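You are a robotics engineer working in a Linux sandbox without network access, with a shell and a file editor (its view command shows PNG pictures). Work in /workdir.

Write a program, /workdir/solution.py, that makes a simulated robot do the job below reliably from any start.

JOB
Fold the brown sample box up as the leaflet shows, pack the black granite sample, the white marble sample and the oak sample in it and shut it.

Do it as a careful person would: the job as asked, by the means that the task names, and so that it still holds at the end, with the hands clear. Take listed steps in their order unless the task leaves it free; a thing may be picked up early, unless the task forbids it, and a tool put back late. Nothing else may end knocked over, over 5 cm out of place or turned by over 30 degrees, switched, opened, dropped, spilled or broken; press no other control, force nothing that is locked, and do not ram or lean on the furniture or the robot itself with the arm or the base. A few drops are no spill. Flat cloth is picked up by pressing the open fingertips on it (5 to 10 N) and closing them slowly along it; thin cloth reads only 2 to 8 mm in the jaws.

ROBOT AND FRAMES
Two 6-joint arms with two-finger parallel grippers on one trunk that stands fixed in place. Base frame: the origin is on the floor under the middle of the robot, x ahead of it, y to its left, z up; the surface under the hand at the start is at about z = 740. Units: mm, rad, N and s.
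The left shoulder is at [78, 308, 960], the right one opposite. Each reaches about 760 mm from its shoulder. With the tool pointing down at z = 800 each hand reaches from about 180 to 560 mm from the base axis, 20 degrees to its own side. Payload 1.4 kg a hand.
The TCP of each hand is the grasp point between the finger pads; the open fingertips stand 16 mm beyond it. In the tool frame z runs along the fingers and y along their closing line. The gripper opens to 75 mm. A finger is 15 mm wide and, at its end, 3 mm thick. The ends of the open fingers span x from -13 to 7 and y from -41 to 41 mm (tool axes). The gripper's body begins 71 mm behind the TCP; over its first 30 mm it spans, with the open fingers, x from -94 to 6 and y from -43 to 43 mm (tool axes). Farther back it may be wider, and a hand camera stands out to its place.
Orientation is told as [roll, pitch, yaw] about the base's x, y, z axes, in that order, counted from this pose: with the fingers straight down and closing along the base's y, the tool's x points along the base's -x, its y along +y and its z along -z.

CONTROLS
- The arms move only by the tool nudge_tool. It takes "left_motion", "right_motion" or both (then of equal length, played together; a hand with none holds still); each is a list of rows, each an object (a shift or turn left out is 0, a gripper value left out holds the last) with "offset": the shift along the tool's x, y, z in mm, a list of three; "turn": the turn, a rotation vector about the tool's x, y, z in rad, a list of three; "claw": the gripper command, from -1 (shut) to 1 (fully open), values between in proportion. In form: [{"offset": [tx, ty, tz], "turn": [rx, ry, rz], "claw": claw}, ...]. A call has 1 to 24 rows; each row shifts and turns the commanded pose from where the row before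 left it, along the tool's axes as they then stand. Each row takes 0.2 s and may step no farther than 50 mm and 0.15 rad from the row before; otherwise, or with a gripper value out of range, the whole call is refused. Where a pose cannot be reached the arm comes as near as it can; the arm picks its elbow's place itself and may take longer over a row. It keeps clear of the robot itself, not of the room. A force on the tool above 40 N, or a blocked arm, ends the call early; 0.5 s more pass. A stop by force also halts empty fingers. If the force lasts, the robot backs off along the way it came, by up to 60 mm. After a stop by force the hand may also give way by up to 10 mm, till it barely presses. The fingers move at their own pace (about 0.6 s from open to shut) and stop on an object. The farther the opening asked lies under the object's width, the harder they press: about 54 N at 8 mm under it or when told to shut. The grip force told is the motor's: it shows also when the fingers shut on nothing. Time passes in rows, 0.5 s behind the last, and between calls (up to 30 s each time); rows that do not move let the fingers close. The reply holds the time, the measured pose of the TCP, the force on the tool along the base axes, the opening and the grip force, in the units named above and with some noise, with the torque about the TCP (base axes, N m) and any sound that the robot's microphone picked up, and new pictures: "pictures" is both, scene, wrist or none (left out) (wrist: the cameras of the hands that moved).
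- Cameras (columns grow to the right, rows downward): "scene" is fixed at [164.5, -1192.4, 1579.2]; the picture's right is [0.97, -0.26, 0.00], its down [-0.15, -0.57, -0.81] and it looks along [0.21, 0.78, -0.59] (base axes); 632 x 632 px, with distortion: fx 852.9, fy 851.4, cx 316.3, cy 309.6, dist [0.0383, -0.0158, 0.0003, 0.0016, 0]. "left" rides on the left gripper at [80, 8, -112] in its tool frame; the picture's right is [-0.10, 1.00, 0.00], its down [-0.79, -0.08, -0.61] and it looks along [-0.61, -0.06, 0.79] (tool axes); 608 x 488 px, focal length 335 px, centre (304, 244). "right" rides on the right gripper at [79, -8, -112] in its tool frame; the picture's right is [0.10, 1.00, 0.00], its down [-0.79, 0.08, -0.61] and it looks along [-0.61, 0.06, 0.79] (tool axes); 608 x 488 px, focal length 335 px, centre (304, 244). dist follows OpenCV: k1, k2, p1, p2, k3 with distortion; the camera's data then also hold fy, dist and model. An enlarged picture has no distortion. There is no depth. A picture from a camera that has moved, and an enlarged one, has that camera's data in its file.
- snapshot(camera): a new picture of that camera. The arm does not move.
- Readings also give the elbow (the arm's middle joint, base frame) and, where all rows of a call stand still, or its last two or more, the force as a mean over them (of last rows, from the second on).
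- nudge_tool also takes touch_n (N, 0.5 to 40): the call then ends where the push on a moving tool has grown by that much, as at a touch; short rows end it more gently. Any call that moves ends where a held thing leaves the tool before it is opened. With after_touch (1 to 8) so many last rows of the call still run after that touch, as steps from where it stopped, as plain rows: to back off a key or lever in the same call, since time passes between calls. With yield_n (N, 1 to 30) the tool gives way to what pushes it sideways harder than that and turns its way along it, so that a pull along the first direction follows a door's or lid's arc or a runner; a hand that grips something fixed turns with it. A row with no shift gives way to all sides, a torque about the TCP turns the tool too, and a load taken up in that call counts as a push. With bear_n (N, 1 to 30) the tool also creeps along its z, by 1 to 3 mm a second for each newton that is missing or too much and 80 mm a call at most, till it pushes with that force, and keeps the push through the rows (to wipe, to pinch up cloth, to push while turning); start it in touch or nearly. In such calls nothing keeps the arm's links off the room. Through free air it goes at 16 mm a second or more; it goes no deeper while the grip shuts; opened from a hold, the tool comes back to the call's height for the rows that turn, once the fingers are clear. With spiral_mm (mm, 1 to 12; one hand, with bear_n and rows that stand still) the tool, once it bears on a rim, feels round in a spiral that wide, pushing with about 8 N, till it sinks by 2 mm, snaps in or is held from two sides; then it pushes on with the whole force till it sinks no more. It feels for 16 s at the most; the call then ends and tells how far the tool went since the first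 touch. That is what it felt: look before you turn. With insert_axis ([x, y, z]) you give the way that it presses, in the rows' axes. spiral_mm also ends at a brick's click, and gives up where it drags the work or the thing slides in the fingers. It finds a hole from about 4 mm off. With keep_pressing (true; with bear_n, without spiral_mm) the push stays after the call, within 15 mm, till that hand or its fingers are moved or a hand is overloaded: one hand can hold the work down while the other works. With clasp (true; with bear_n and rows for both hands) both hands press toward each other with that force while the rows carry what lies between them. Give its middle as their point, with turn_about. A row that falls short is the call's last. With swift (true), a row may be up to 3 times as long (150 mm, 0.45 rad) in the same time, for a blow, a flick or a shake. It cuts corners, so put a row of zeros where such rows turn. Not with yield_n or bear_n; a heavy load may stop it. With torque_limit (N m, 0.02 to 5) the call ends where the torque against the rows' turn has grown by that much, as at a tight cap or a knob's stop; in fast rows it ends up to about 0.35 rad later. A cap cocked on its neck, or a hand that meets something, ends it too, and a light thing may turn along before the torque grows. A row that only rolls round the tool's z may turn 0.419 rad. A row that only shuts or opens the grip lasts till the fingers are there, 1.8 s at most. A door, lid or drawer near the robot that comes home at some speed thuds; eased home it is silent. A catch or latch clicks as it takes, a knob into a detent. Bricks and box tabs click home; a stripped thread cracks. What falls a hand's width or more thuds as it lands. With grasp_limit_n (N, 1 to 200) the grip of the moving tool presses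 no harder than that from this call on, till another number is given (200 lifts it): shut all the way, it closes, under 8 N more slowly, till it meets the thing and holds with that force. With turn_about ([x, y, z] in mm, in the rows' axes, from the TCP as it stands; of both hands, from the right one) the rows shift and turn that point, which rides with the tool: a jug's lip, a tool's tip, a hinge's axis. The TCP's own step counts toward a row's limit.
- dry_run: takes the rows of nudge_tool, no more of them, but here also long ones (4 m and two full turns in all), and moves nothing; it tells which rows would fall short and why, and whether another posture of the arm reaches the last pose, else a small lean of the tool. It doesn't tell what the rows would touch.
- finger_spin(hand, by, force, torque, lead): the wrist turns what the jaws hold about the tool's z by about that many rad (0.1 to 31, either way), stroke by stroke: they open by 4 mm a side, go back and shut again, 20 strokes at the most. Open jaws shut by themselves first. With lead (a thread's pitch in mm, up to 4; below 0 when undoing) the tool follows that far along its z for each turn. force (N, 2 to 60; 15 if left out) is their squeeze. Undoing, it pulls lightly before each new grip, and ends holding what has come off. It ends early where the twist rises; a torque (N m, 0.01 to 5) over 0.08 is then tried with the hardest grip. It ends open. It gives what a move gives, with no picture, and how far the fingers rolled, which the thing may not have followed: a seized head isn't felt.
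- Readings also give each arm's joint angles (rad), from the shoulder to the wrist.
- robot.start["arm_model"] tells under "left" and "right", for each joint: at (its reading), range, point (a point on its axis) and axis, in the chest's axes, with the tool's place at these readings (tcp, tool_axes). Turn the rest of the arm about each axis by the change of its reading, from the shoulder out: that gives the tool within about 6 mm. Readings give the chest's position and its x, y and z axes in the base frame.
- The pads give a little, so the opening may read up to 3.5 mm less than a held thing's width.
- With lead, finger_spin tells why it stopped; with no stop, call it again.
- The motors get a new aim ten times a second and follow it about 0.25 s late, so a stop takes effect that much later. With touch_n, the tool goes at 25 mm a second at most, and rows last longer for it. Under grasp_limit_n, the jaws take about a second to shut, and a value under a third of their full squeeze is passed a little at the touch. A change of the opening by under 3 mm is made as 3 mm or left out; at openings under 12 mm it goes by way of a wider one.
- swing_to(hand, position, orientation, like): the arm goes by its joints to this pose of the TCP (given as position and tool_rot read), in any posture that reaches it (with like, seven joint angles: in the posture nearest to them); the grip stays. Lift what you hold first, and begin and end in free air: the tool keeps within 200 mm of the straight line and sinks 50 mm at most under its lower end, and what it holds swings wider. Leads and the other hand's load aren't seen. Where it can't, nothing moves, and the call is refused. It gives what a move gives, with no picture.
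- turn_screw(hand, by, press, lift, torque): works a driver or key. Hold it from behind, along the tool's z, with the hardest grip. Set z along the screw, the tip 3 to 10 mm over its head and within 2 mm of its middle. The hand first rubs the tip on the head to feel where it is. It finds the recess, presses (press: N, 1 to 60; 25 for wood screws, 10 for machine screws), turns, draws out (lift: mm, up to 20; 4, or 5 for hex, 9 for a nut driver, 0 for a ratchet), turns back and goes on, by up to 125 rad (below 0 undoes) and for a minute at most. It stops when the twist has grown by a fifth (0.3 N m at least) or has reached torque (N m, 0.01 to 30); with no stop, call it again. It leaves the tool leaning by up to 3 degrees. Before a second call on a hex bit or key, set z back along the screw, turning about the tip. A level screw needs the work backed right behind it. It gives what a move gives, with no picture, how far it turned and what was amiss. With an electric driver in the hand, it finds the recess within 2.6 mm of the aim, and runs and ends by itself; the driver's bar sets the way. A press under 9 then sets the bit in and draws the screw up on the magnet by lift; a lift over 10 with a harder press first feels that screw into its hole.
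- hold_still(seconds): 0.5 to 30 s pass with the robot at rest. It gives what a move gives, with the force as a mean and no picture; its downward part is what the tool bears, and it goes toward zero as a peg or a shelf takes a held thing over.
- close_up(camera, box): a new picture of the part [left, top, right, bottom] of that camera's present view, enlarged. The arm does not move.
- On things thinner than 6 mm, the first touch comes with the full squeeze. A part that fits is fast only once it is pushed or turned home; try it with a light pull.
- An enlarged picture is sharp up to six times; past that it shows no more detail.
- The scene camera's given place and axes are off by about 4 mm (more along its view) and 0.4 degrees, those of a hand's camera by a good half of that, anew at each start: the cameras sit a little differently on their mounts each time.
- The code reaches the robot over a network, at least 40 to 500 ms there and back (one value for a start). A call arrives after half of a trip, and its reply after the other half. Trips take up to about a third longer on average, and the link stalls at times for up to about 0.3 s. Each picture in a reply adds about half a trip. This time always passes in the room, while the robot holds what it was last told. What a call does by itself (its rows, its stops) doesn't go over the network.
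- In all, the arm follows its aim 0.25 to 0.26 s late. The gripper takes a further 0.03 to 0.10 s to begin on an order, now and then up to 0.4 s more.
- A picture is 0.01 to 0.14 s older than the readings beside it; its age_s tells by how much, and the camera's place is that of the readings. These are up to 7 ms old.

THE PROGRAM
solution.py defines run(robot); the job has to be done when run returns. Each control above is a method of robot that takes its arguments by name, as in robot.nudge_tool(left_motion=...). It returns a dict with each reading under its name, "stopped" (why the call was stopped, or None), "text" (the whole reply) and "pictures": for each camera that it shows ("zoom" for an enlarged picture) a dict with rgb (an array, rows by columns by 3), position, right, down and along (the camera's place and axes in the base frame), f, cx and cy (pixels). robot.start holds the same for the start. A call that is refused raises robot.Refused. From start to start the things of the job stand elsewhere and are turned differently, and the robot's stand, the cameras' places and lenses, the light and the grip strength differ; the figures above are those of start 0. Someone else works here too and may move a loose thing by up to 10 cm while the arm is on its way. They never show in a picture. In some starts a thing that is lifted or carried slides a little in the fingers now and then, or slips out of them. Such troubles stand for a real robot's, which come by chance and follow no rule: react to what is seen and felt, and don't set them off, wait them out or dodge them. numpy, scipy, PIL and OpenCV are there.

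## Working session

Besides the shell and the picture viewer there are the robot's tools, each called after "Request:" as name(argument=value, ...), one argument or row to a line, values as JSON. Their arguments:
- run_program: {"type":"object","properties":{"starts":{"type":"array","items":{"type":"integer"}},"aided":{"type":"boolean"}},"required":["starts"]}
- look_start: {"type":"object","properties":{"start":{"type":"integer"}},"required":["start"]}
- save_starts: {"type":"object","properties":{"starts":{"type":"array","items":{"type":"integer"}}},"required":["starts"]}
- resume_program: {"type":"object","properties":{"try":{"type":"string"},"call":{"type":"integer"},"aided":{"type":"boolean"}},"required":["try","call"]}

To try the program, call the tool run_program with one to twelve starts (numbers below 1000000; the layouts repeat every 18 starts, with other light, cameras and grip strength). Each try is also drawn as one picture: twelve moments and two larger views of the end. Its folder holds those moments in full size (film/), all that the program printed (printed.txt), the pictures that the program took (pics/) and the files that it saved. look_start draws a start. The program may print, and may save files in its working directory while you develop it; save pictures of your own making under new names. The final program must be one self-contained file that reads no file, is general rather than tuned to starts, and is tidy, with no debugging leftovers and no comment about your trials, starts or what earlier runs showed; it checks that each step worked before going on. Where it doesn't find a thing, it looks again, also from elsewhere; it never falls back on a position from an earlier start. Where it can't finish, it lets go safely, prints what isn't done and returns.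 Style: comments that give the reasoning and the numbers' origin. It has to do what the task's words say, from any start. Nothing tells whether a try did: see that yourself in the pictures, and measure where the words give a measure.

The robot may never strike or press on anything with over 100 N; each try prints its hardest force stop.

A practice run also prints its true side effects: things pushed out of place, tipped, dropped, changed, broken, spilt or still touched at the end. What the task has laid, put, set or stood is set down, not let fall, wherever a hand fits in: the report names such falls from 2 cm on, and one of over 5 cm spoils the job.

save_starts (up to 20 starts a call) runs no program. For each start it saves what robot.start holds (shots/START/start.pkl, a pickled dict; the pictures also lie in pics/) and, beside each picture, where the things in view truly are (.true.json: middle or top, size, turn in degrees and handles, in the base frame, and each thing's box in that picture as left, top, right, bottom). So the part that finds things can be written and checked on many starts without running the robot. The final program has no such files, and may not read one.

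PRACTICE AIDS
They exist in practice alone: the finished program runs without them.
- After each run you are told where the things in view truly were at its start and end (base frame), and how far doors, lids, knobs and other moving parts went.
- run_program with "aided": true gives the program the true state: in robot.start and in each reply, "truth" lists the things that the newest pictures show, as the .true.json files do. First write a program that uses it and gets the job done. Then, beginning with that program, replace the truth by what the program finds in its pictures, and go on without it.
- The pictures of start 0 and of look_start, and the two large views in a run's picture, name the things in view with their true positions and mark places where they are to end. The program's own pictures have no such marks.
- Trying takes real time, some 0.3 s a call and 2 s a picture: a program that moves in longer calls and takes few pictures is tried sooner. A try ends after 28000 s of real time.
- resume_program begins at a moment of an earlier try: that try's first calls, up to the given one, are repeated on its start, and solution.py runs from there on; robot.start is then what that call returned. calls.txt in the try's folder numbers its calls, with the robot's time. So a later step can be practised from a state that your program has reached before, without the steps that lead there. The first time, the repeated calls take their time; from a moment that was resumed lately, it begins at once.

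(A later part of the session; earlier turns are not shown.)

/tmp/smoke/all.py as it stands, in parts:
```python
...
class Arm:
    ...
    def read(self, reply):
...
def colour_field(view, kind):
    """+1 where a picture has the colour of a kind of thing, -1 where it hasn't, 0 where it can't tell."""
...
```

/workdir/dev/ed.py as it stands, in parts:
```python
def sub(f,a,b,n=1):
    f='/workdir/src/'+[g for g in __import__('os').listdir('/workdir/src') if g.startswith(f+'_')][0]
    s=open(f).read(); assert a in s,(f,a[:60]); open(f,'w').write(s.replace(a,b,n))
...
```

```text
truly, at the end (base frame, mm): brown sample box middle [333.0, -33.0, 741.0], turned -170.0 degrees; brown sample box inside top [333.0, -35.0, 743.0], turned -170.0 degrees; sample board middle [346.0, 197.0, 746.0], turned -50.0 degrees; brown sample box back wall middle [347.0, -115.0, 765.0], turned to 87.5 degrees (shut 90.0, open 0.0); brown sample box wall top middle [319.0, 44.0, 789.0], turned to 89.9 degrees (shut 90.0, open 0.0); brown sample box front wall middle [318.0, 47.0, 765.0], turned to 89.4 degrees (shut 90.0, open 0.0); brown sample box right lid wing middle [247.0, -53.0, 768.0], turned to 88.8 degrees (shut 90.0, open 0.0); brown sample box inner wall middle [319.0, 40.0, 765.0], turned to 89.2 degrees (shut 90.0, open 0.0); brown sample box right side middle [242.0, -50.0, 765.0], turned to 89.6 degrees (shut 90.0, open 0.0); brown sample box lid flap middle [320.0, 36.0, 764.0], turned to 85.1 degrees (shut 90.0, open 0.0); brown sample box lid middle [334.0, -40.0, 786.0], turned to 94.6 degrees (shut 90.0, open 0.0); brown sample box left lid wing middle [417.0, -23.0, 768.0], turned to 95.9 degrees (shut 90.0, open 0.0); brown sample box left side middle [423.0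, -17.0, 765.0], turned to 89.6 degrees (shut 90.0, open 0.0)
truly, parts that move: brown sample box front wall turns from 90 (shut) to 0 (open) degrees: -0 at the start, -0.1 to 92 on the way, 89.4 at the end; brown sample box wall top turns from 90 (shut) to 0 (open) degrees: -0 at the start, -0 to 90.2 on the way, 89.9 at the end; brown sample box right front ear turns from 90 (shut) to 0 (open) degrees: -0 at the start, -5 to 155.6 on the way, 89.6 at the end; brown sample box inner wall turns from 90 (shut) to 0 (open) degrees: 0 at the start, -0.5 to 110.5 on the way, 89.2 at the end; brown sample box right side turns from 90 (shut) to 0 (open) degrees: 0 at the start, 0 to 136.9 on the way, 89.6 at the end; brown sample box left front ear turns from 90 (shut) to 0 (open) degrees: -0 at the start, -9 to 157.2 on the way, 89.6 at the end; brown sample box left side turns from 90 (shut) to 0 (open) degrees: 0 at the start, 0 to 140.4 on the way, 89.6 at the end; brown sample box back wall turns from 90 (shut) to 0 (open) degrees: -0 at the start, -1.1 to 90.6 on the way, 87.5 at the end
near side: the move was cut short
front wall: the inner wall rests on an ear
black sample: the black sample has slipped out
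DONE

start 107: the program ran to its end; ended at 1463 s after 792 calls; force stops 0; side effects: none; picture: runs/079_start107/film.png
truly, at the start (base frame, mm): brown sample box middle [481.0, -121.0, 741.0], turned -172.0 degrees; black granite sample middle [634.0, 201.0, 762.0], turned 70.0 degrees; brown sample box inside top [482.0, -123.0, 743.0], turned -172.0 degrees; white marble sample middle [555.0, 234.0, 762.0], turned 63.0 degrees; oak sample middle [477.0, 267.0, 762.0], turned 69.0 degrees; brown sample box right front ear middle [352.0, -31.0, 741.0], turned to -0.0 degrees (shut 90.0, open 0.0); brown sample box right side middle [367.0, -138.0, 741.0], turned to 0.0 degrees (shut 90.0, open 0.0); brown sample box front wall middle [466.0, -17.0, 741.0], turned to -0.0 degrees (shut 90.0, open 0.0); brown sample box wall top middle [463.0, 10.0, 741.0], turned to -0.0 degrees (shut 90.0, open 0.0); brown sample box inner wall middle [459.0, 36.0, 741.0], turned to 0.0 degrees (shut 90.0, open 0.0); brown sample box right back ear middle [382.0, -241.0, 741.0], turned to 0.0 degrees (shut 90.0, open 0.0); brown sample box back wall middle [496.0, -225.0, 741.0], turned to -0.0 degrees (shut 90.0, open 0.0); brown sample box left front ear middle [580.0, 1.0, 741.0], turned to -0.0 degrees (shut 90.0, open 0.0); brown sample box right lid wing middle [407.0, -342.0, 741.0], turned to 0.0 degrees (shut 90.0, open 0.0); brown sample box left side middle [595.0, -105.0, 741.0], turned to 0.0 degrees (shut 90.0, open 0.0); green plug middle [569.0, 579.0, 758.0], turned -175.0 degrees
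truly, at the end (base frame, mm): brown sample box wall top middle [374.0, 108.0, 789.0], turned to 89.2 degrees (shut 90.0, open 0.0); brown sample box front wall middle [374.0, 111.0, 765.0], turned to 89.4 degrees (shut 90.0, open 0.0); brown sample box lid flap middle [374.0, 100.0, 763.0], turned to 84.8 degrees (shut 90.0, open 0.0); sample board middle [555.0, 234.0, 746.0], turned 67.0 degrees; brown sample box back wall middle [379.0, -53.0, 765.0], turned to 87.4 degrees (shut 90.0, open 0.0); brown sample box right side middle [284.0, 27.0, 765.0], turned to 89.6 degrees (shut 90.0, open 0.0); brown sample box right lid wing middle [289.0, 22.0, 767.0], turned to 89.6 degrees (shut 90.0, open 0.0); brown sample box lid middle [376.0, 23.0, 785.0], turned to 94.8 degrees (shut 90.0, open 0.0); brown sample box left side middle [468.0, 33.0, 765.0], turned to 89.6 degrees (shut 90.0, open 0.0); brown sample box left lid wing middle [463.0, 28.0, 767.0], turned to 91.8 degrees (shut 90.0, open 0.0)
truly, parts that move: brown sample box right front ear turns from 90 (shut) to 0 (open) degrees: -0 at the start, -3.8 to 162.4 on the way, 89.6 at the end; brown sample box right side turns from 90 (shut) to 0 (open) degrees: 0 at the start, 0 to 136.3 on the way, 89.6 at the end; brown sample box front wall turns from 90 (shut) to 0 (open) degrees: -0 at the start, -0.1 to 91.6 on the way, 89.4 at the end; brown sample box wall top turns from 90 (shut) to 0 (open) degrees: -0 at the start, -0 to 97.9 on the way, 89.2 at the end; brown sample box inner wall turns from 90 (shut) to 0 (open) degrees: 0 at the start, -1.3 to 110.5 on the way, 89.9 at the end; brown sample box right back ear turns from 90 (shut) to 0 (open) degrees: 0 at the start, -3.8 to 161.7 on the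 way, 89.4 at the end; brown sample box back wall turns from 90 (shut) to 0 (open) degrees: -0 at the start, -0.7 to 90.6 on the way, 87.4 at the end; brown sample box left front ear turns from 90 (shut) to 0 (open) degrees: -0 at the start, -5.3 to 158.2 on the way, 89.6 at the end
oak sample: the oak sample has slipped out
DONE
```

```bash
cd /workdir && ls && wc -l src/*.py && cat dev/e.py && cat src/x_dev.py && cat mk.sh
```

```text
dev
mk.sh
pics
runs
shots
solution.py
src
src_v1
src_v10
src_v11
src_v12
src_v13
src_v14
src_v2
src_v3
src_v4
src_v5
src_v6
src_v7
src_v8
src_v9
start0
    77 src/a_geo.py
   188 src/b_arm.py
   184 src/c_rig.py
    79 src/d_box.py
   240 src/e_vis.py
   153 src/f_survey.py
   147 src/g_room.py
   128 src/h_track.py
    95 src/k_stance.py
    91 src/l_site.py
   477 src/m_moves.py
   120 src/n_pack.py
   129 src/w_flow.py
   174 src/x_dev.py
  2282 total
def run(robot):
    global PATIENCE
    PATIENCE = 7
    Dev.stop = lambda what: Dev.t > 2000
    rng = np.random.default_rng(int(robot.start["pictures"]["left"]["rgb"].sum()))
    Dev.drop = rng.integers(3), rng.uniform(20, 125)
    dev_run(robot)


# ---------------------------------------------------------------- dev helpers
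import pickle, time, traceback, glob, os
np.set_printoptions(precision=1, suppress=True, linewidth=200)
TRUE_NAME = {n: n.replace("far", "left").replace("near", "right") for n in PANELS}
TRUE_NAME.update({"front": "front wall", "top": "wall top", "inner": "inner wall", "back": "back wall", "flap": "lid flap", "far wing": "left lid wing", "near wing": "right lid wing"})
ABBR = {n: "".join(w[0] for w in n.split()) if " " in n else n for n in PANELS}
class Dev: chunk = 0; calls = 0; truth = {}; t = 0; delta = np.zeros(3); assist = False; looks = 0; stop = None; shown = {}; fresh = set(); rig = None; watch = ()
def log(*a):
    with open("log.txt", "a") as f: print(*a, file=f)
def true_pose():
    b = Dev.truth.get("brown sample box")
    return None if b is None else A([*b["centre"][:2], b["yaw"] % 360 - 180])
def true_angles(fresh=True): return {n: Dev.truth[t]["now"] for n, t in TRUE_NAME.items() if t in (Dev.fresh if fresh else Dev.truth)}
def brief(d, lim=1.5): return " ".join("%s%.0f" % (ABBR[k], v) for k, v in d.items() if abs(v) > lim)
def take_truth(r):
    if r.get("truth"):
        T = {t["name"].replace("brown sample box ", ""): t for t in r["truth"]}
        Dev.truth.update(T); Dev.fresh = set(T)
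_call = Rig.call
def call(self, name, **kw):
    n = len(kw.get("left_motion") or kw.get("right_motion") or ())
    if name == "nudge_tool" and Dev.chunk and n > Dev.chunk:
        for i in range(0, n, Dev.chunk):
            r = call(self, name, **{k: v[i:i + Dev.chunk] if "motion" in k else v for k, v in kw.items()})
            if r["stopped"]: break
        return r
    Dev.calls += 1
    r = _call(self, name, **kw)
    take_truth(r); Dev.t = r.get("t", Dev.t)
    if name == "dry_run":
        if "short" in r["text"]: log("   ! dry", r["text"][:150])
    elif name not in ("snapshot", "close_up"):
        s = "     %d t%.0f %s" % (Dev.calls, Dev.t, "" if name == "nudge_tool" else name[:5])
        for h, arm in self.arms.items():
            if self.box is not None and (h + "_motion" in kw or name == "hold_still" and arm.push is not None):
                p, R = arm.true(); b = self.box
                s += " %s(%.0f,%.0f,%.1f) e(%.0f,%.0f,%.0f) w%.1f g%.0f F%.0f" % (h[0], *(p - b.o) @ b.R, *self.error(h) @ b.R, arm.width, arm.grip, arm.force[2])
        now = true_angles()
        s += " " + brief({k: v for k, v in now.items() if abs(v - Dev.shown.get(k, 0)) > 1}, -1)
        Dev.shown.update({k: v for k, v in now.items() if abs(v - Dev.shown.get(k, 0)) > 1})
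        if self.box is not None and "brown sample box" in Dev.fresh:
            d = true_pose() + Dev.delta - self.box.pose
            if np.abs(d).max() > 3 or Dev.truth["brown sample box"]["tilt"]: s += " box(%.0f,%.0f,%.0f)^%d" % (*(d @ self.box.R)[:2], d[2], Dev.truth["brown sample box"]["tilt"])
        extra = [l[:110] for l in r["text"].split("\n") if not l.startswith(("t:", "left_", "right_", "chest", "left joints", "right joints", "stops so far"))]
        log(s, *["SLIP" if "left the tool" in l else "! " + l for l in extra])
    return r
Rig.call = call
def dump(views):
    return [dict(h=v.arm.name, png=cv2.imencode('.png', v.rgb)[1], f=v.f, centre=v.centre, q=v.q, width=v.width, mate_q=v.mate_q, mate_width=v.mate_width) for v in views]
VIEWS = []
_vinit = View.__init__
def vinit(self, rig, h): _vinit(self, rig, h); VIEWS.append(self); self.truth = true_angles(), true_pose() if "brown sample box" in Dev.fresh else None
View.__init__ = vinit
def keep(kind, rig, views, **kw):
    Dev.looks += 1
    ang = {k: v for view in views for k, v in view.truth[0].items()}
    pose = ([v.truth[1] + Dev.delta for v in views if v.truth[1] is not None] or [None])[-1]
    pickle.dump(dict(kind=kind, views=dump(views), cal={h: (a.cal, a.cast) for h, a in rig.arms.items()}, angles=ang, pose=pose, things=Dev.truth, **kw), open("v%04d_%s.pkl" % (Dev.calls, kind), "wb"))
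    return ang, pose
def wrap(name):
    def deco(f):
        old = globals()[name]
        globals()[name] = lambda *a, **k: f(old, *a, **k)
    return deco
@wrap("look")
def _(old, rig, expected, loose, hands=(), *a, **k):
    n, t = len(VIEWS), time.process_time()
    box = old(rig, expected, loose, hands, *a, **k)
    views = VIEWS[n:]; del VIEWS[n:]
    ang, pose = keep("look", rig, views, expected=(expected.pose, expected.angles), loose=loose, got=(box.pose, box.angles))
    err = {k: box.angles[k] - v for k, v in ang.items()}
    log("  look", Dev.calls, "".join(v.arm.name[0] for v in views), [round(outline_share(v, box), 2).item() for v in views], box.pose, brief({k: box.angles[k] for k in loose}, -1),
        "| err", None if pose is None else box.pose - pose, brief(err, 2.5), "cpu%.1f" % (time.process_time() - t))
    if Dev.assist:
        bad = pose is not None and np.abs((box.pose - pose) * [1, 1, 3]).max() > 8
        rig.box = Box(pose if bad else box.pose, box.angles | {k: v for k, v in ang.items() if abs(err[k]) > 3})
    return rig.box
@wrap("glance")
def _(old, rig, h, *a):
    n, before = len(VIEWS), rig.box
    try: return old(rig, h, *a)
    finally:
        view = VIEWS[n]; del VIEWS[n:]
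        keep("glance", rig, [view], expected=(before.pose, before.angles))
        log("    glance", h[0], rig.box.pose - before.pose, round(outline_share(view, rig.box), 2))
@wrap("find_sample")
def _(old, views, kind, *a, **k):
    pose = old(views, kind, *a, **k)
    t = [t for n, t in Dev.truth.items() if n.startswith(kind)]
    if len(views) < 4: keep("sample", Dev.rig, views, sample=kind, args=a, kw=k)
    log("  sample", kind, pose, t and (t[0]["centre"], t[0]["yaw"] % 180))
    return pose
@wrap("find_fallen")
def _(old, rig, views, kind, near):
    t0 = time.process_time(); r = old(rig, views, kind, near)
    t = [t for n, t in Dev.truth.items() if n.startswith(kind)]
    keep("fallen", rig, views, sample=kind, near=near)
    log("  fallen", kind, r and ((r[0] - rig.box.o) @ rig.box.R, r[0] - [*Dev.delta[:2], 0], np.degrees(np.arcsin(np.abs(r[1][2, :2])))), t and (t[0]["centre"], t[0].get("tilt")), "cpu%.1f" % (time.process_time() - t0))
    return r
Dev.drop = None
@wrap("set_down")
def _(old, rig, h, over, put, blocks):
    if Dev.drop and sum(" sample" in d for d in rig.done) == Dev.drop[0]:
        arm, y = rig.arms[h], Dev.drop[1]; Dev.drop = None
        withdraw(rig, h, 85)
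        q = np.linspace(arm.aim, arm.ik(*above(arm, *over, 0))[0], 100)
        rig.travel(h, q[np.argmin(np.abs((arm.true(q)[0] - rig.box.o) @ rig.box.R[:, 1] - y))], blocks=blocks)
        log("  FAKE DROP", y)
        rig.play({h: [(arm.aim, claw_of(58), None)]}); rig.play({h: [(arm.aim, -1, None)]}, rest=3)
    return old(rig, h, over, put, blocks)
@wrap("calibrate")
def _(old, rig, views, box, rough):
    box, fitting = old(rig, views, box, rough)
    if true_pose() is not None: Dev.delta = box.pose - true_pose()
    log("  cal", len(views), "".join(v.arm.name[0] for v in fitting), box.pose, Dev.delta)
    return box, fitting
@wrap("stance")
def _(old, *a, **k):
    r = old(*a, **k); log("    stance", r[1], round(r[0])); return r
@wrap("choose")
def _(old, *a, **k):
    r = old(*a, **k); log("    choose", r[1], round(r[0]), r[2]); return r
@wrap("site")
def _(old, rig, box, job, effort, later, *a):
    r = old(rig, box, job, effort, later, *a); log("  site", box.pose, r, [round(j(rig, p[None])[0]) for p in (box.pose, r) for j in [job]], [round(j(rig, r[None])[0]) for j in later]); return r
class Stop(BaseException): pass
@wrap("do_step")
def _(old, rig, steps, *a):
    VIEWS.clear()
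    d = {k: v for k, v in rig.__dict__.items() if k not in ("robot", "arms", "box")}
    pickle.dump((d, (rig.box.pose, rig.box.angles), {h: a.__dict__ for h, a in rig.arms.items()}, (Dev.calls, Dev.delta, Dev.truth)), open("c%04d.pkl" % Dev.calls, "wb"))
    log("STEP", steps[0][0], "call", Dev.calls, "t%.0f" % Dev.t, "setbacks %d" % rig.setbacks * bool(rig.setbacks))
    if Dev.stop and Dev.stop(steps[0][0]): raise Stop
    try: return old(rig, steps, *a)
    except (Failed, Moved, ValueError) as e: log("  FAILED", repr(e), [f.name for f in traceback.extract_tb(e.__traceback__) if f.name[0] not in "_<"]); raise
def load(robot, path):
    d, box, arms, (Dev.calls, Dev.delta, Dev.truth) = pickle.load(open(path, "rb"))
    rig = Rig.__new__(Rig); rig.__dict__.update(d); rig.arms = {}
    for h, a in arms.items():
        rig.arms[h] = Arm.__new__(Arm); rig.arms[h].__dict__.update(a)
    rig.robot, rig.box, rig.loose = robot, Box(*box), {}
    rig.__dict__.setdefault("leaflet", d.get("blocks"))
    if not hasattr(rig, "done"):
        a = rig.box.angles
        rig.done = {n for n in (*SIDES, *EARS, *WINGS) if a[n] > 60} | {n for n in ("top", "flap") if a[n] > 9} | {k + " sample" for k in rig.packed}
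        rig.done |= {"upright " + n for n in SIDES if a[n] > 79}
        rig.done |= {"back wall"} if a["back"] > 20 else set()
    return rig
def dev_run(robot, checkpoints=()):
    t = time.time(); take_truth(robot.start)
    try:
        if robot.start.get("t", 1) > 0:
            path = min(("/workdir/runs/%s/c%04d.pkl" % c for c in checkpoints), key=lambda p: mismatch(robot, p))
            Dev.rig = rig = load(robot, path)
        else:
            Dev.rig = rig = Rig(robot)
            try: survey(rig)
            finally: keep("survey", rig, VIEWS)
        work(rig)
        finish(rig)
        log("DONE"); print("DONE")
    except Stop: print("stopped")
    except Exception as e:
        log(traceback.format_exc()); print("ERROR", repr(e))
    log("END real %.0f sim %.0f cpu %.0f" % (time.time() - t, Dev.t, time.process_time()))
def mismatch(robot, path):
    arms = pickle.load(open(path, "rb"))[2]
    for h, pic in robot.start.get("pictures", {}).items():
        if h in arms:
            a = Arm.__new__(Arm); a.__dict__.update(arms[h]); p, R = a.fk(a.q)
            return np.linalg.norm(p + R @ a.cam_p - pic["position"])
    return sum(np.abs(A(robot.start[h + "_joint angles"])[JOINTS] - arms[h]["q"]).sum() for h in HANDS)
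#!/bin/bash
cd /workdir; cat src/[a-w]_*.py src/x_dev.py ${1:-dev/e.py} > solution.py; python3 -c "import ast;ast.parse(open('solution.py').read())"
```

```bash
cd /workdir && cat src/g_room.py src/n_pack.py src/w_flow.py
```

```text
# ---------------------------------------------------------------- the table and what stands on it
CELL, CORNER, CELLS = 10.0, A([-200.0, -900.0]), (110, 160)
GRID = np.stack([*np.meshgrid(*(CORNER[i] + CELL * np.arange(CELLS[i]) for i in (0, 1)), indexing="ij"), np.full(CELLS, TABLE)], -1)


def depth_map(inside):
    """How far each cell of the table's plane lies inside a region (below 0: outside)."""
    a, b = (cv2.distanceTransform(m.astype(np.uint8), cv2.DIST_L2, 5) for m in (inside, ~inside))
    return CELL * (a - b - 0.5 * np.sign(a - b))


def look_up(field, P):
    return map_coordinates(field, np.moveaxis((P[..., :2] - CORNER) / CELL, -1, 0), order=1, mode="nearest")


def rectangle(half_x, half_y, step):
    """Points round a rectangle about the origin, and their outward normals."""
    P, N = [], []
    for axis, (along, across) in enumerate(((half_x, half_y), (half_y, half_x))):
        for side in (1, -1):
            normal = side * np.eye(3)[1 - axis]
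            for t in np.linspace(-0.8, 0.8, round(2 * along / step)):
                P.append(t * along * np.eye(3)[axis] + across * normal)
                N.append(normal)
    return A(P), A(N)


def colour_field(view, kind):
    """+1 where a picture has the colour of a kind of thing, -1 where it hasn't, 0 where it can't tell."""
    light = view.light / np.percentile(view.light[view.open > 0], 70)
    if kind == "oak":
        return np.clip((view.warmth - 0.73) / 0.08, -1, light > 0.5) * view.open
    grey, dark = (np.abs(view.warmth) < 0.25) & ~view.table, light < 0.6
    return np.where(grey, 2.0 * dark - 1 if kind == "black" else ~dark, -1) * view.open


def find_leaflet(views):
    """Blocks for the leaflet: a white board, 420 mm wide, that leans back from its foot to a height of 265 mm."""
    P, N = rectangle(80, 210, 10)
    lean = Ry(-64)
    P, N = (P[N[:, 0] < 1] + 80 * EX) @ lean.T + TABLE * EZ, N[N[:, 0] < 1] @ lean.T
    pose, score = search([(view, colour_field(view, "white"), P, N) for view in views],
                         pose_grid(range(300, 900, 30), range(-600, 601, 30), range(-60, 61, 10)), 28, 200)
    foot, R = A([*pose[:2], TABLE]), Rz(pose[2])
    return [block(foot + R @ lean @ [150, 0, -50], [150, 210, 50], R @ lean)] if score > len(P) else []


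SAMPLES = ("black", "white", "oak")
SAMPLE_HALF, SAMPLE_THICK, BOARD = (30, 25), 20, 12


def level_sample(fields, places, foot):
    """The pose of a level sample that best fits pairs of a view and its colour field, near one of the places (x, y; 14 mm apart)."""
    P, N = rectangle(*SAMPLE_HALF, 6)
    edges = np.vstack([P + foot * EZ, P + (foot + SAMPLE_THICK) * EZ])
    return search([(*pair, edges, np.vstack([N, N])) for pair in fields],
                  np.vstack([np.c_[places, np.full(len(places), turn)] for turn in range(0, 180, 30)]), 11, 45)[0]


def find_sample(views, kind, places, foot=TABLE + BOARD):
    """Pose of a level sample near one of the places, or None."""
    P, N = rectangle(*SAMPLE_HALF, 6)
    low, top = P + foot * EZ, P + (foot + SAMPLE_THICK) * EZ
    fields = [(view, colour_field(view, kind)) for view in views]
    pose = level_sample(fields, places, foot)
    rings = placed(pose[None], A([top - 6 * N, (low + top) / 2 + 16 * N]))[0]
    in_sight = sum(view.at(view.open, rings).mean(1) for view in views)
    inside, outside = sum(view.at(field, rings).mean(1) for view, field in fields) / (in_sight + 1e-6)
    return pose if in_sight[0] > 0.6 and inside > 0.4 and outside < -0.3 else None


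SAMPLE_CORNERS = pose_grid((-1, 1), (-1, 1), (-1, 1)) * [*SAMPLE_HALF, SAMPLE_THICK / 2]


def find_fallen(rig, views, kind, near):
    """Middle and axes of a sample that may lie any way up within 220 mm of a spot, or None. It is fitted to its silhouettes."""
    fields = [colour_field(view, kind) for view in views]
    for view, field in zip(views, fields):
        for centre, half, R in rig.leaflet:
            # The leaflet's drawings have all three colours. Only what is ahead of the camera can be projected.
            face = centre + pose_grid(np.linspace(-1, 1, 12), np.linspace(-1, 1, 12), [1]) * half @ R.T
            face = face[(face - view.p) @ view.R[:, 2] > 30]
            if len(face):
                cv2.fillConvexPoly(field, cv2.convexHull(view.project(face).astype(np.int32)), 0)
    # Walls may hide a part of it, so another colour within the silhouette counts less than its own.
    gains = [np.maximum(field, -0.4).astype(np.float32) for field in fields]

    def covered(images, middle, R, grow=0):
        """The sum of each image over the silhouette, and the silhouette's area, in square mm."""
        sums = np.zeros((len(views), 2))
        for view, image, out in zip(views, images, sums):
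            corners = view.project(middle + (SAMPLE_CORNERS + grow * np.sign(SAMPLE_CORNERS)) @ R.T).astype(np.int32)
            (u0, v0), (u1, v1) = np.maximum(0, [corners.min(0), corners.max(0) + 1])
            part = image[v0:v1, u0:u1]
            if part.size:
                mask = cv2.fillConvexPoly(np.zeros(part.shape, np.uint8), cv2.convexHull(corners - [u0, v0]), 1) > 0
                out += A([part[mask].sum(), mask.sum()]) * ((middle - view.p) @ view.R[:, 2] / view.f) ** 2
        return sums.T

    def climb(middle, R):
        best = -math.inf
        for step in np.geomspace(10, 0.7, 500):
            R1 = rv(rig.rng.normal(0, step / 30, 3)) @ R
            middle1 = np.maximum(middle + rig.rng.normal(0, step / 2, 3), [-np.inf, -np.inf, TABLE - 2 + (SAMPLE_CORNERS @ R1[2]).max()])
            score = covered(gains, middle1, R1)[0].mean() - 200 * np.linalg.norm(R1[2, :2])
            if score > best:
                best, middle, R = score, middle1, R1
        return best, middle, R
    turns = [np.eye(3), Rx(45), Rx(-45), Ry(45), Ry(-45), Rx(90), Ry(90)]
    fits = []
    for height in (10, 30):
        x, y, turn = level_sample(list(zip(views, fields)), around(near, 224), TABLE + height - SAMPLE_THICK / 2)
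        fits += [climb(A([x, y, TABLE + height]), Rz(turn) @ R) for R in turns]
    score, middle, R = max(fits, key=lambda fit: fit[0])
    (own, area), (all_round, wider) = (covered([field > 0 for field in fields], middle, R, grow) for grow in (0, 12))
    return (middle, R) if (own > 0.3 * area).sum() > 1 and all_round.sum() < 1.5 * own.sum() else None


def around(centre, radius):
    places = pose_grid(*[np.arange(-radius, radius + 1, 14)] * 2)
    return centre[:2] + places[np.linalg.norm(places, axis=1) <= radius]


def map_table(rig, views, box):
    """Where the table is firm (within its edges) and where it is clear of other things."""
    def morph(mask, how, size):
        return cv2.morphologyEx(mask.astype(np.uint8), how, np.ones((size, size), np.uint8))
    # Glare turns the table pure white, so such pixels tell nothing.
    seen = sum(view.at((view.open > 0) & (view.table | (view.light < 259)), GRID).astype(int) for view in views)
    bare = sum(view.at(view.table, GRID).astype(int) for view in views) > 0.3 * seen
    blank = np.zeros(CELLS, np.uint8)
    for name, panel in PANELS.items():
        corners = A([box.on(name, *corner)[1::-1] for corner in panel.outline])
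        cv2.fillPoly(blank, [np.round((corners - CORNER[::-1]) / CELL).astype(np.int32)], 1)
    beside = morph(blank, cv2.MORPH_DILATE, 3) == 0
    # The near edge is the straight line that best parts table from floor.
    x, y = GRID[..., 0], GRID[..., 1]
    votes = np.where(bare, 1, -1) * (seen > 0) * beside * (np.abs(y) < 600)
    bare &= max((x > at + slope * y for at, slope in pose_grid(range(350, -1, -10), np.arange(-0.2, 0.21, 0.02))), key=lambda side: votes[side].sum())
    labels = cv2.connectedComponents(morph(morph(morph(bare, cv2.MORPH_OPEN, 2) * bare | blank, cv2.MORPH_CLOSE, 3), cv2.MORPH_OPEN, 3))[1]
    bare = labels == np.bincount(labels[blank > 0]).argmax()
    firm = np.zeros_like(blank)
    cv2.fillConvexPoly(firm, cv2.convexHull(np.argwhere(bare & beside)[:, ::-1].astype(np.int32)), 1)
    rig.firm = depth_map(firm > 0)
    rig.clear = depth_map(morph(firm * ~bare * (x > 180), cv2.MORPH_OPEN, 5) == 0)


# ---------------------------------------------------------------- packing
PLACES = dict(zip(SAMPLES, [(38, 24), (-38, 24), (0, -41)]))


def seek_sample(rig, kind):
    """Look for a sample where it was lost, then in the box, and then at one spot of the table after another."""
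    blocks = rig.box.blocks()

    def views_of(spot, n):
        h, views = HANDS[int(spot[1] < -150)], []
        for _ in range(n):
            q = viewpoints(rig, h, spot, (250, 450), blocks, 50)
            eyes = rig.arms[h].camera(*rig.arms[h].true(q))[0]
            apart = np.min([np.full(len(q), 180)] + [np.linalg.norm(eyes - view.p, axis=1) for view in views], axis=0)
            views += look_from(rig, h, q[np.argsort(-apart, kind="stable")[:4]], blocks)
        return views
    spots = GRID[50:90:20, 40:140:20].reshape(-1, 3)
    spots = spots[look_up(rig.firm, spots) > -30]
    for spot in [rig.lost_at, rig.box.o, *spots[np.argsort(np.linalg.norm(spots - rig.lost_at, axis=1))]]:
        views = views_of(spot, 3)
        found = views and find_fallen(rig, views, kind, spot)
        if found:
            return find_fallen(rig, views + views_of(found[0], 1), kind, found[0]) or found
    raise Failed("the %s sample isn't to be seen" % kind)


def lying(pose):
    """Middle and axes of a level sample. It is taken to lie on the table: the fingers feel the board if it is there."""
    return A([*pose[:2], TABLE + SAMPLE_THICK / 2]), Rz(pose[2])


def lies_in(box, middle, R):
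    """Within the walls and under the lid, give or take the 4 mm to which a sample's place is known."""
    corners = (middle + SAMPLE_CORNERS @ R.T - box.o) @ box.R
    return (np.abs(corners - [0, -5, 0]) < (90, 79, 50)).all()


def set_down(rig, h, over, put, blocks):
    """Carry what the hand holds over a place and lower it till it bears. Gives how much higher the hand stays than asked."""
    arm = rig.arms[h]
    withdraw(rig, h, over[0][2] - TABLE + 5)
    rig.travel(h, arm.ik(*above(arm, *over, 0))[0], blocks=blocks)
    arm.learn()
    if arm.width > 40:
        rig.go(h, *put, step=10)
    return rig.error(h)[2]


def pack(rig, box, kind):
    pose = rig.samples.pop(kind, None)
    middle, axes = seek_sample(rig, kind) if pose is None else lying(pose)
    rig.lost_at = middle
    if rig.setbacks > 3 and lies_in(box, middle, axes):
        yield 0
        rig.done.add(kind + " sample")
        return
    others = ([box.at(*PLACES[other], CARD + 10) for other in SAMPLES if other + " sample" in rig.done], [box.R] * 3)
    in_the_way = (box.blocks() + [block(p, SAMPLE_CORNERS.max(0), R) for p, R in zip(*others)]
                  + [block(p + BOARD * EZ, SAMPLE_CORNERS.max(0), R) for p, R in map(lying, rig.samples.values())])

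    def closing(across):
        """The level line along which the jaws close, and by how much the sample is tipped about it."""
        e, normal = unit(axes[:, 1 - across] * [1, 1, 0]), axes[:, 2] * math.copysign(1, axes[2, 2])
        return e, math.degrees(math.atan2(cross(EZ, normal) @ e, normal[2]))

    def poses(across, tilt, tilt_down, flip, end):
        e, tipped = closing(across)
        R, R1 = leaning(e, 0, tilt, flip), leaning(end * box.R[:, 1 - across], 0, tilt_down, flip)
        p, high = middle + (lowest(R) - 7) * EZ, 80 + 0.3 * abs(tipped + tilt_down - tilt)
        return [(p + 85 * EZ, R), (p, R), (box.at(*PLACES[kind], high), R1), (box.at(*PLACES[kind], 1 + lowest(R1)), R1)]

    def own_cost(across, tilt, tilt_down, flip, end):
        e, tipped = closing(across)
        fingers = middle + pose_grid((-34 - 5 * across, 34 + 5 * across), (-6, 0, 6), (0, 20)) @ [e, cross(EZ, e), EZ]
        room = min(distance(fingers, 0, *part) for part in in_the_way)
        return (25 * across + 0.5 * max(abs(tilt), abs(tilt_down)) + abs(tipped + tilt_down - tilt)
                + 150 * max(0, abs(axes[2, 1 - across]) - 0.15) + 12 * max(0, 4 - room))
    options = [(across, tilt * flip, tilt_down * flip, flip, end) for across in (0, 1) for flip in (1, -1) for end in (1, -1)
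               for tilt in range(-40, 31, 10) for tilt_down in (range(-40, 31, 10) if pose is None else [tilt])]
    cost, h, option, q = choose(rig, options, poses, own_cost, 60, near=box.blocks())
    yield cost - own_cost(*option)
    arm, span = rig.arms[h], 75 if pose is not None or option[0] else 65 + 10 * (rig.setbacks % 2 == 0)
    clear_of(rig, h, q, box.blocks())
    reach(rig, {h: (*poses(*option)[0], claw_of(span))}, box.blocks())
    if pose is not None:
        seen = find_sample([View(rig, h)], kind, around(pose, 112))
        if seen is None:
            raise Moved
        seen[2] -= 180 * round((seen[2] - pose[2]) / 180)
        if np.linalg.norm(seen - pose) > 20:
            rig.samples[kind] = seen
            raise Moved
        middle, axes = lying(seen)
    high, take, over, put = poses(*option)
    rig.go(h, take[0] + (38 if pose is not None else 55) * EZ, take[1], step=15)
    arm.learn()
    rig.go(h, *take, step=6)
    rig.go(h, take[0] + (rig.error(h)[2] + 4) * EZ, take[1])
    if arm.tip()[2] > take[0][2] + 23:
        raise Failed("the fingers don't get down beside the %s sample" % kind)
    rig.play({h: [(arm.aim, -1, None)]}, rest=3, grasp_limit_n=200)
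    if not 44 < arm.width < 64:
        raise Failed("the %s sample isn't in the jaws" % kind)
    rig.lost_at = (take[0] + put[0]) / 2
    inside = set_down(rig, h, over, put, box.blocks()) < over[0][2] - TABLE - 57
    if not inside:
        set_down(rig, h, high, take, box.blocks())
    if arm.width < 40:
        raise Failed("the %s sample has slipped out" % kind)
    rig.lost_at = arm.tip()
    rig.play({h: [(arm.aim, claw_of(arm.width + 10), None)]})
    withdraw(rig, h, 110)
    if not inside:
        raise Failed("the %s sample doesn't go down into the box" % kind)
    seen = find_sample([View(rig, h)], kind, around(put[0], 28), TABLE + CARD)
    if seen is not None and lies_in(box, *lying(seen)):
        rig.done.add(kind + " sample")
    glance(rig, h, {})


# ---------------------------------------------------------------- the job
def look_round(rig, aside):
    """Find the blank from on high and calibrate the arms on it. Gives the high views and all views, if they agree."""
    high = {}
    for h in HANDS[::-1]:
        arm = rig.arms[h]
        arm.cal, arm.cast = 0 * arm.cal, 0 * arm.cast
        high[h] = high_views(rig, h, aside)
        if not high[h]:
            return None
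        arm.cast = colour_cast(high[h])
        for view in high[h]:
            view.place()
    overview = high["left"] + high["right"]
    box = find_blank(overview)
    if box is None:
        return None
    views = overview + [view for h in HANDS for view in close_views(rig, h, box, high[h])]
    for rough in (True, False):
        box, fitting = calibrate(rig, views, box, rough)
    rig.box = box
    return (overview, views) if all(sum(view.arm.name == h for view in fitting) >= 7 for h in HANDS) else None


def survey(rig):
    found = next(filter(None, (look_round(rig, aside) for aside in (0, -15, 15, -35))), None)
    if not found:
        raise Failed("the flat box isn't to be seen")
    overview, views = found
    rig.leaflet = find_leaflet(views)
    map_table(rig, views, rig.box)
    rig.lost_at = rig.box.o
    for kind in SAMPLES:
        places = around(rig.lost_at, 280) if rig.samples else GRID[(rig.clear < 20) & (rig.firm > -50)][::2, :2]
        pose = find_sample(overview, kind, places) if len(places) else None
        if pose is not None:
            rig.samples[kind], rig.lost_at = pose, A([*pose[:2], TABLE])


def open_steps(rig):
    """What is still to do, in the leaflet's order: (what, where it can be done, the move and its arguments)."""
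    steps = [(side, stroke_job(side), stroke, side, 160, 12, 79) for side in SIDES]
    steps += [(ear, EARS_JOB, fold_ear, ear) for ear in EARS]
    steps += [("upright near side", upright_job("near side"), set_upright, "near side")]
    steps += [("top", stroke_job("top"), stroke, "top", 90, 1, 12.5)]
    steps += [("upright far side", upright_job("far side"), set_upright, "far side")]
    steps = [step for step in steps if "back ear" in step[0]] if rig.clicked else steps + [("front wall", ROLL_JOB, roll_front)]
    steps += [(wing, stroke_job(wing), stroke, wing, 158, 8, 84.5) for wing in WINGS]
    steps += [("flap", stroke_job("flap"), stroke, "flap", 90, 1, 22)]
    steps += [("inspection", anywhere, inspect)]
    steps += [("back wall", lambda *at: LID_JOB(*at) + pack_job()(*at), raise_lid)]
    steps += [(kind + " sample", pack_job(), pack, kind) for kind in SAMPLES]
    steps += [("lid", LID_JOB, shut_lid)]
    done = rig.done | {"upright " + side for side in SIDES if rig.box.angles[side] > 78.5}
    return [step for step in steps if step[0] not in done]


def do_step(rig, steps, moves):
    """The first of the steps, or the move of the box that it needs first. Tells whether it was such a move."""
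    what, where, move, *arguments = steps[0]
    box, stuck = rig.box, rig.setbacks % 4 == 3 and not moves
    doing, goal = move(rig, box, *arguments), box.pose
    cost = next(doing)
    if (where(rig, box.pose[None])[0] > 10 or cost > 45 or stuck) and moves < 2 and "back wall" not in rig.done:
        goal = site(rig, box, where, lambda b: next(move(rig, b, *arguments)), list(dict.fromkeys(step[1] for step in steps if step[1] != anywhere))[1:4],
                    max(box.angles.values()) > 65, stuck)
    shifting = (goal != box.pose).any()
    if shifting:
        doing = carry(rig, box, goal)
        cost = next(doing)
    if cost > AWKWARD * (1 + rig.setbacks / 2):
        raise Failed("it is out of reach")
    next(doing, None)
    return shifting


def let_go(rig):
    """Take the push off both hands before the jaws open, or a finger that slips off would strike the table."""
    low = {h: arm for h, arm in rig.arms.items() if arm.height() < 70}
    for h, arm in low.items():
        if not arm.synced:
            rig.anchor(h)
    for h, arm in sorted(low.items(), key=lambda item: -item[1].height()):
        rig.play({h: [(arm.ik(*arm.true())[0], claw_of(min(75, arm.width)), None)]}, rest=2)
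        rig.play({h: [(arm.aim, claw_of(min(75, arm.width + 22)), None)]}, rest=2, grasp_limit_n=200)
        withdraw(rig, h, 120)


PATIENCE = 12


def work(rig):
    upset, moves, setbacks, furthest = False, 0, collections.Counter(), collections.Counter()
    while steps := open_steps(rig):
        what = steps[0][0]
        rig.setbacks = setbacks[what]
        if rig.setbacks == PATIENCE:
            raise Failed("%d tries in a row failed" % PATIENCE)
        try:
            if upset:
                let_go(rig)
                look(rig, rig.box, rig.loose, HANDS)
                upset = False
                continue
            if do_step(rig, steps, moves):
                moves += 1
                continue
        except Moved:
            pass
        except (Failed, ValueError) as trouble:
            print("%s: %s" % (what, trouble))
            upset = True
        gained = what in rig.done or rig.box.angles.get(what, 0) > furthest[what] + 6
        if gained:
            furthest[what] = rig.box.angles.get(what, 0)
        setbacks[what], moves = 0 if gained else setbacks[what] + 1, 0


def finish(rig):
    for attempt in range(3):
        try:
            let_go(rig)
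            for h in HANDS:
                park(rig, h, rig.box.blocks() if rig.box else [])
            return
        except Failed as trouble:
            print("drawing back: %s" % trouble)
```

```bash
cd /workdir && cp -r src src_v15 && cat dev/ed.py && python3 - <<'E'
exec(open('dev/ed.py').read())
sub('g','''    fields = [colour_field(view, kind) for view in views]
    for view, field in zip(views, fields):
        for centre''','''    fields = [colour_field(view, kind).astype(np.float32) for view in views]
    for view, field in zip(views, fields):
        for centre''')
sub('g','np.maximum(field, -0.4).astype(np.float32) for','np.maximum(field, -0.4) for')
E
for r in 94 103 104; do echo == $r; grep -n "FAKE\|SLIP\|thud\|FAILED\|STEP.*sample" runs/079_start$r/log.txt | cut -c1-200; done
```

```text
def sub(f,a,b,n=1):
    f='/workdir/src/'+[g for g in __import__('os').listdir('/workdir/src') if g.startswith(f+'_')][0]
    s=open(f).read(); assert a in s,(f,a[:60]); open(f,'w').write(s.replace(a,b,n))
def cut(f,a,b,new):
    """replace from a up to (not incl.) b; b None = end of the def/class starting at a"""
    import re
    f='/workdir/src/'+[g for g in __import__('os').listdir('/workdir/src') if g.startswith(f+'_')][0]
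    s=open(f).read(); i=s.index(a)
    if b is None:
        m=re.search(r'\n\n\n',s[i:]); j=i+m.start()+1 if m else len(s)
    else: j=s.index(b,i)
    open(f,'w').write(s[:i]+new+s[j:])
== 94
350:  FAILED Failed('the move was cut short') ['do_step', 'carry', 'play']
638:STEP black sample call 734 t1637 
649:  FAKE DROP 29.001122864880085
653:  FAILED Failed('the black sample has slipped out') ['do_step', 'pack']
656:STEP black sample call 754 t1672 setbacks 1
677:STEP white sample call 781 t1727 
685:     789 t1744  l(260,246,89.7) e(1,-1,5) w0.0 g45 F1  box(-4,-1,1)^0 SLIP
689:  FAILED Failed('the white sample has slipped out') ['do_step', 'pack']
692:STEP white sample call 798 t1756 setbacks 1
== 103
100:  FAILED Failed('the move was cut short') ['do_step', 'stroke', 'play']
315:  FAILED Failed('the inner wall rests on an ear') ['do_step', 'roll_front', 'press_past_ears']
338:     390 t753  l(-52,69,21.5) e(8,-3,-0) w33.6 g1 F0 inner96 fs85 SLIP
509:STEP black sample call 577 t1116 
519:  FAKE DROP 55.70900870207718
523:  FAILED Failed('the black sample has slipped out') ['do_step', 'pack']
526:STEP black sample call 596 t1140 setbacks 1
546:STEP white sample call 622 t1180 
561:STEP oak sample call 637 t1202 
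== 104
568:STEP black sample call 642 t1202 
583:STEP white sample call 657 t1226 
598:STEP oak sample call 672 t1251 
608:  FAKE DROP 97.27061585027869
```

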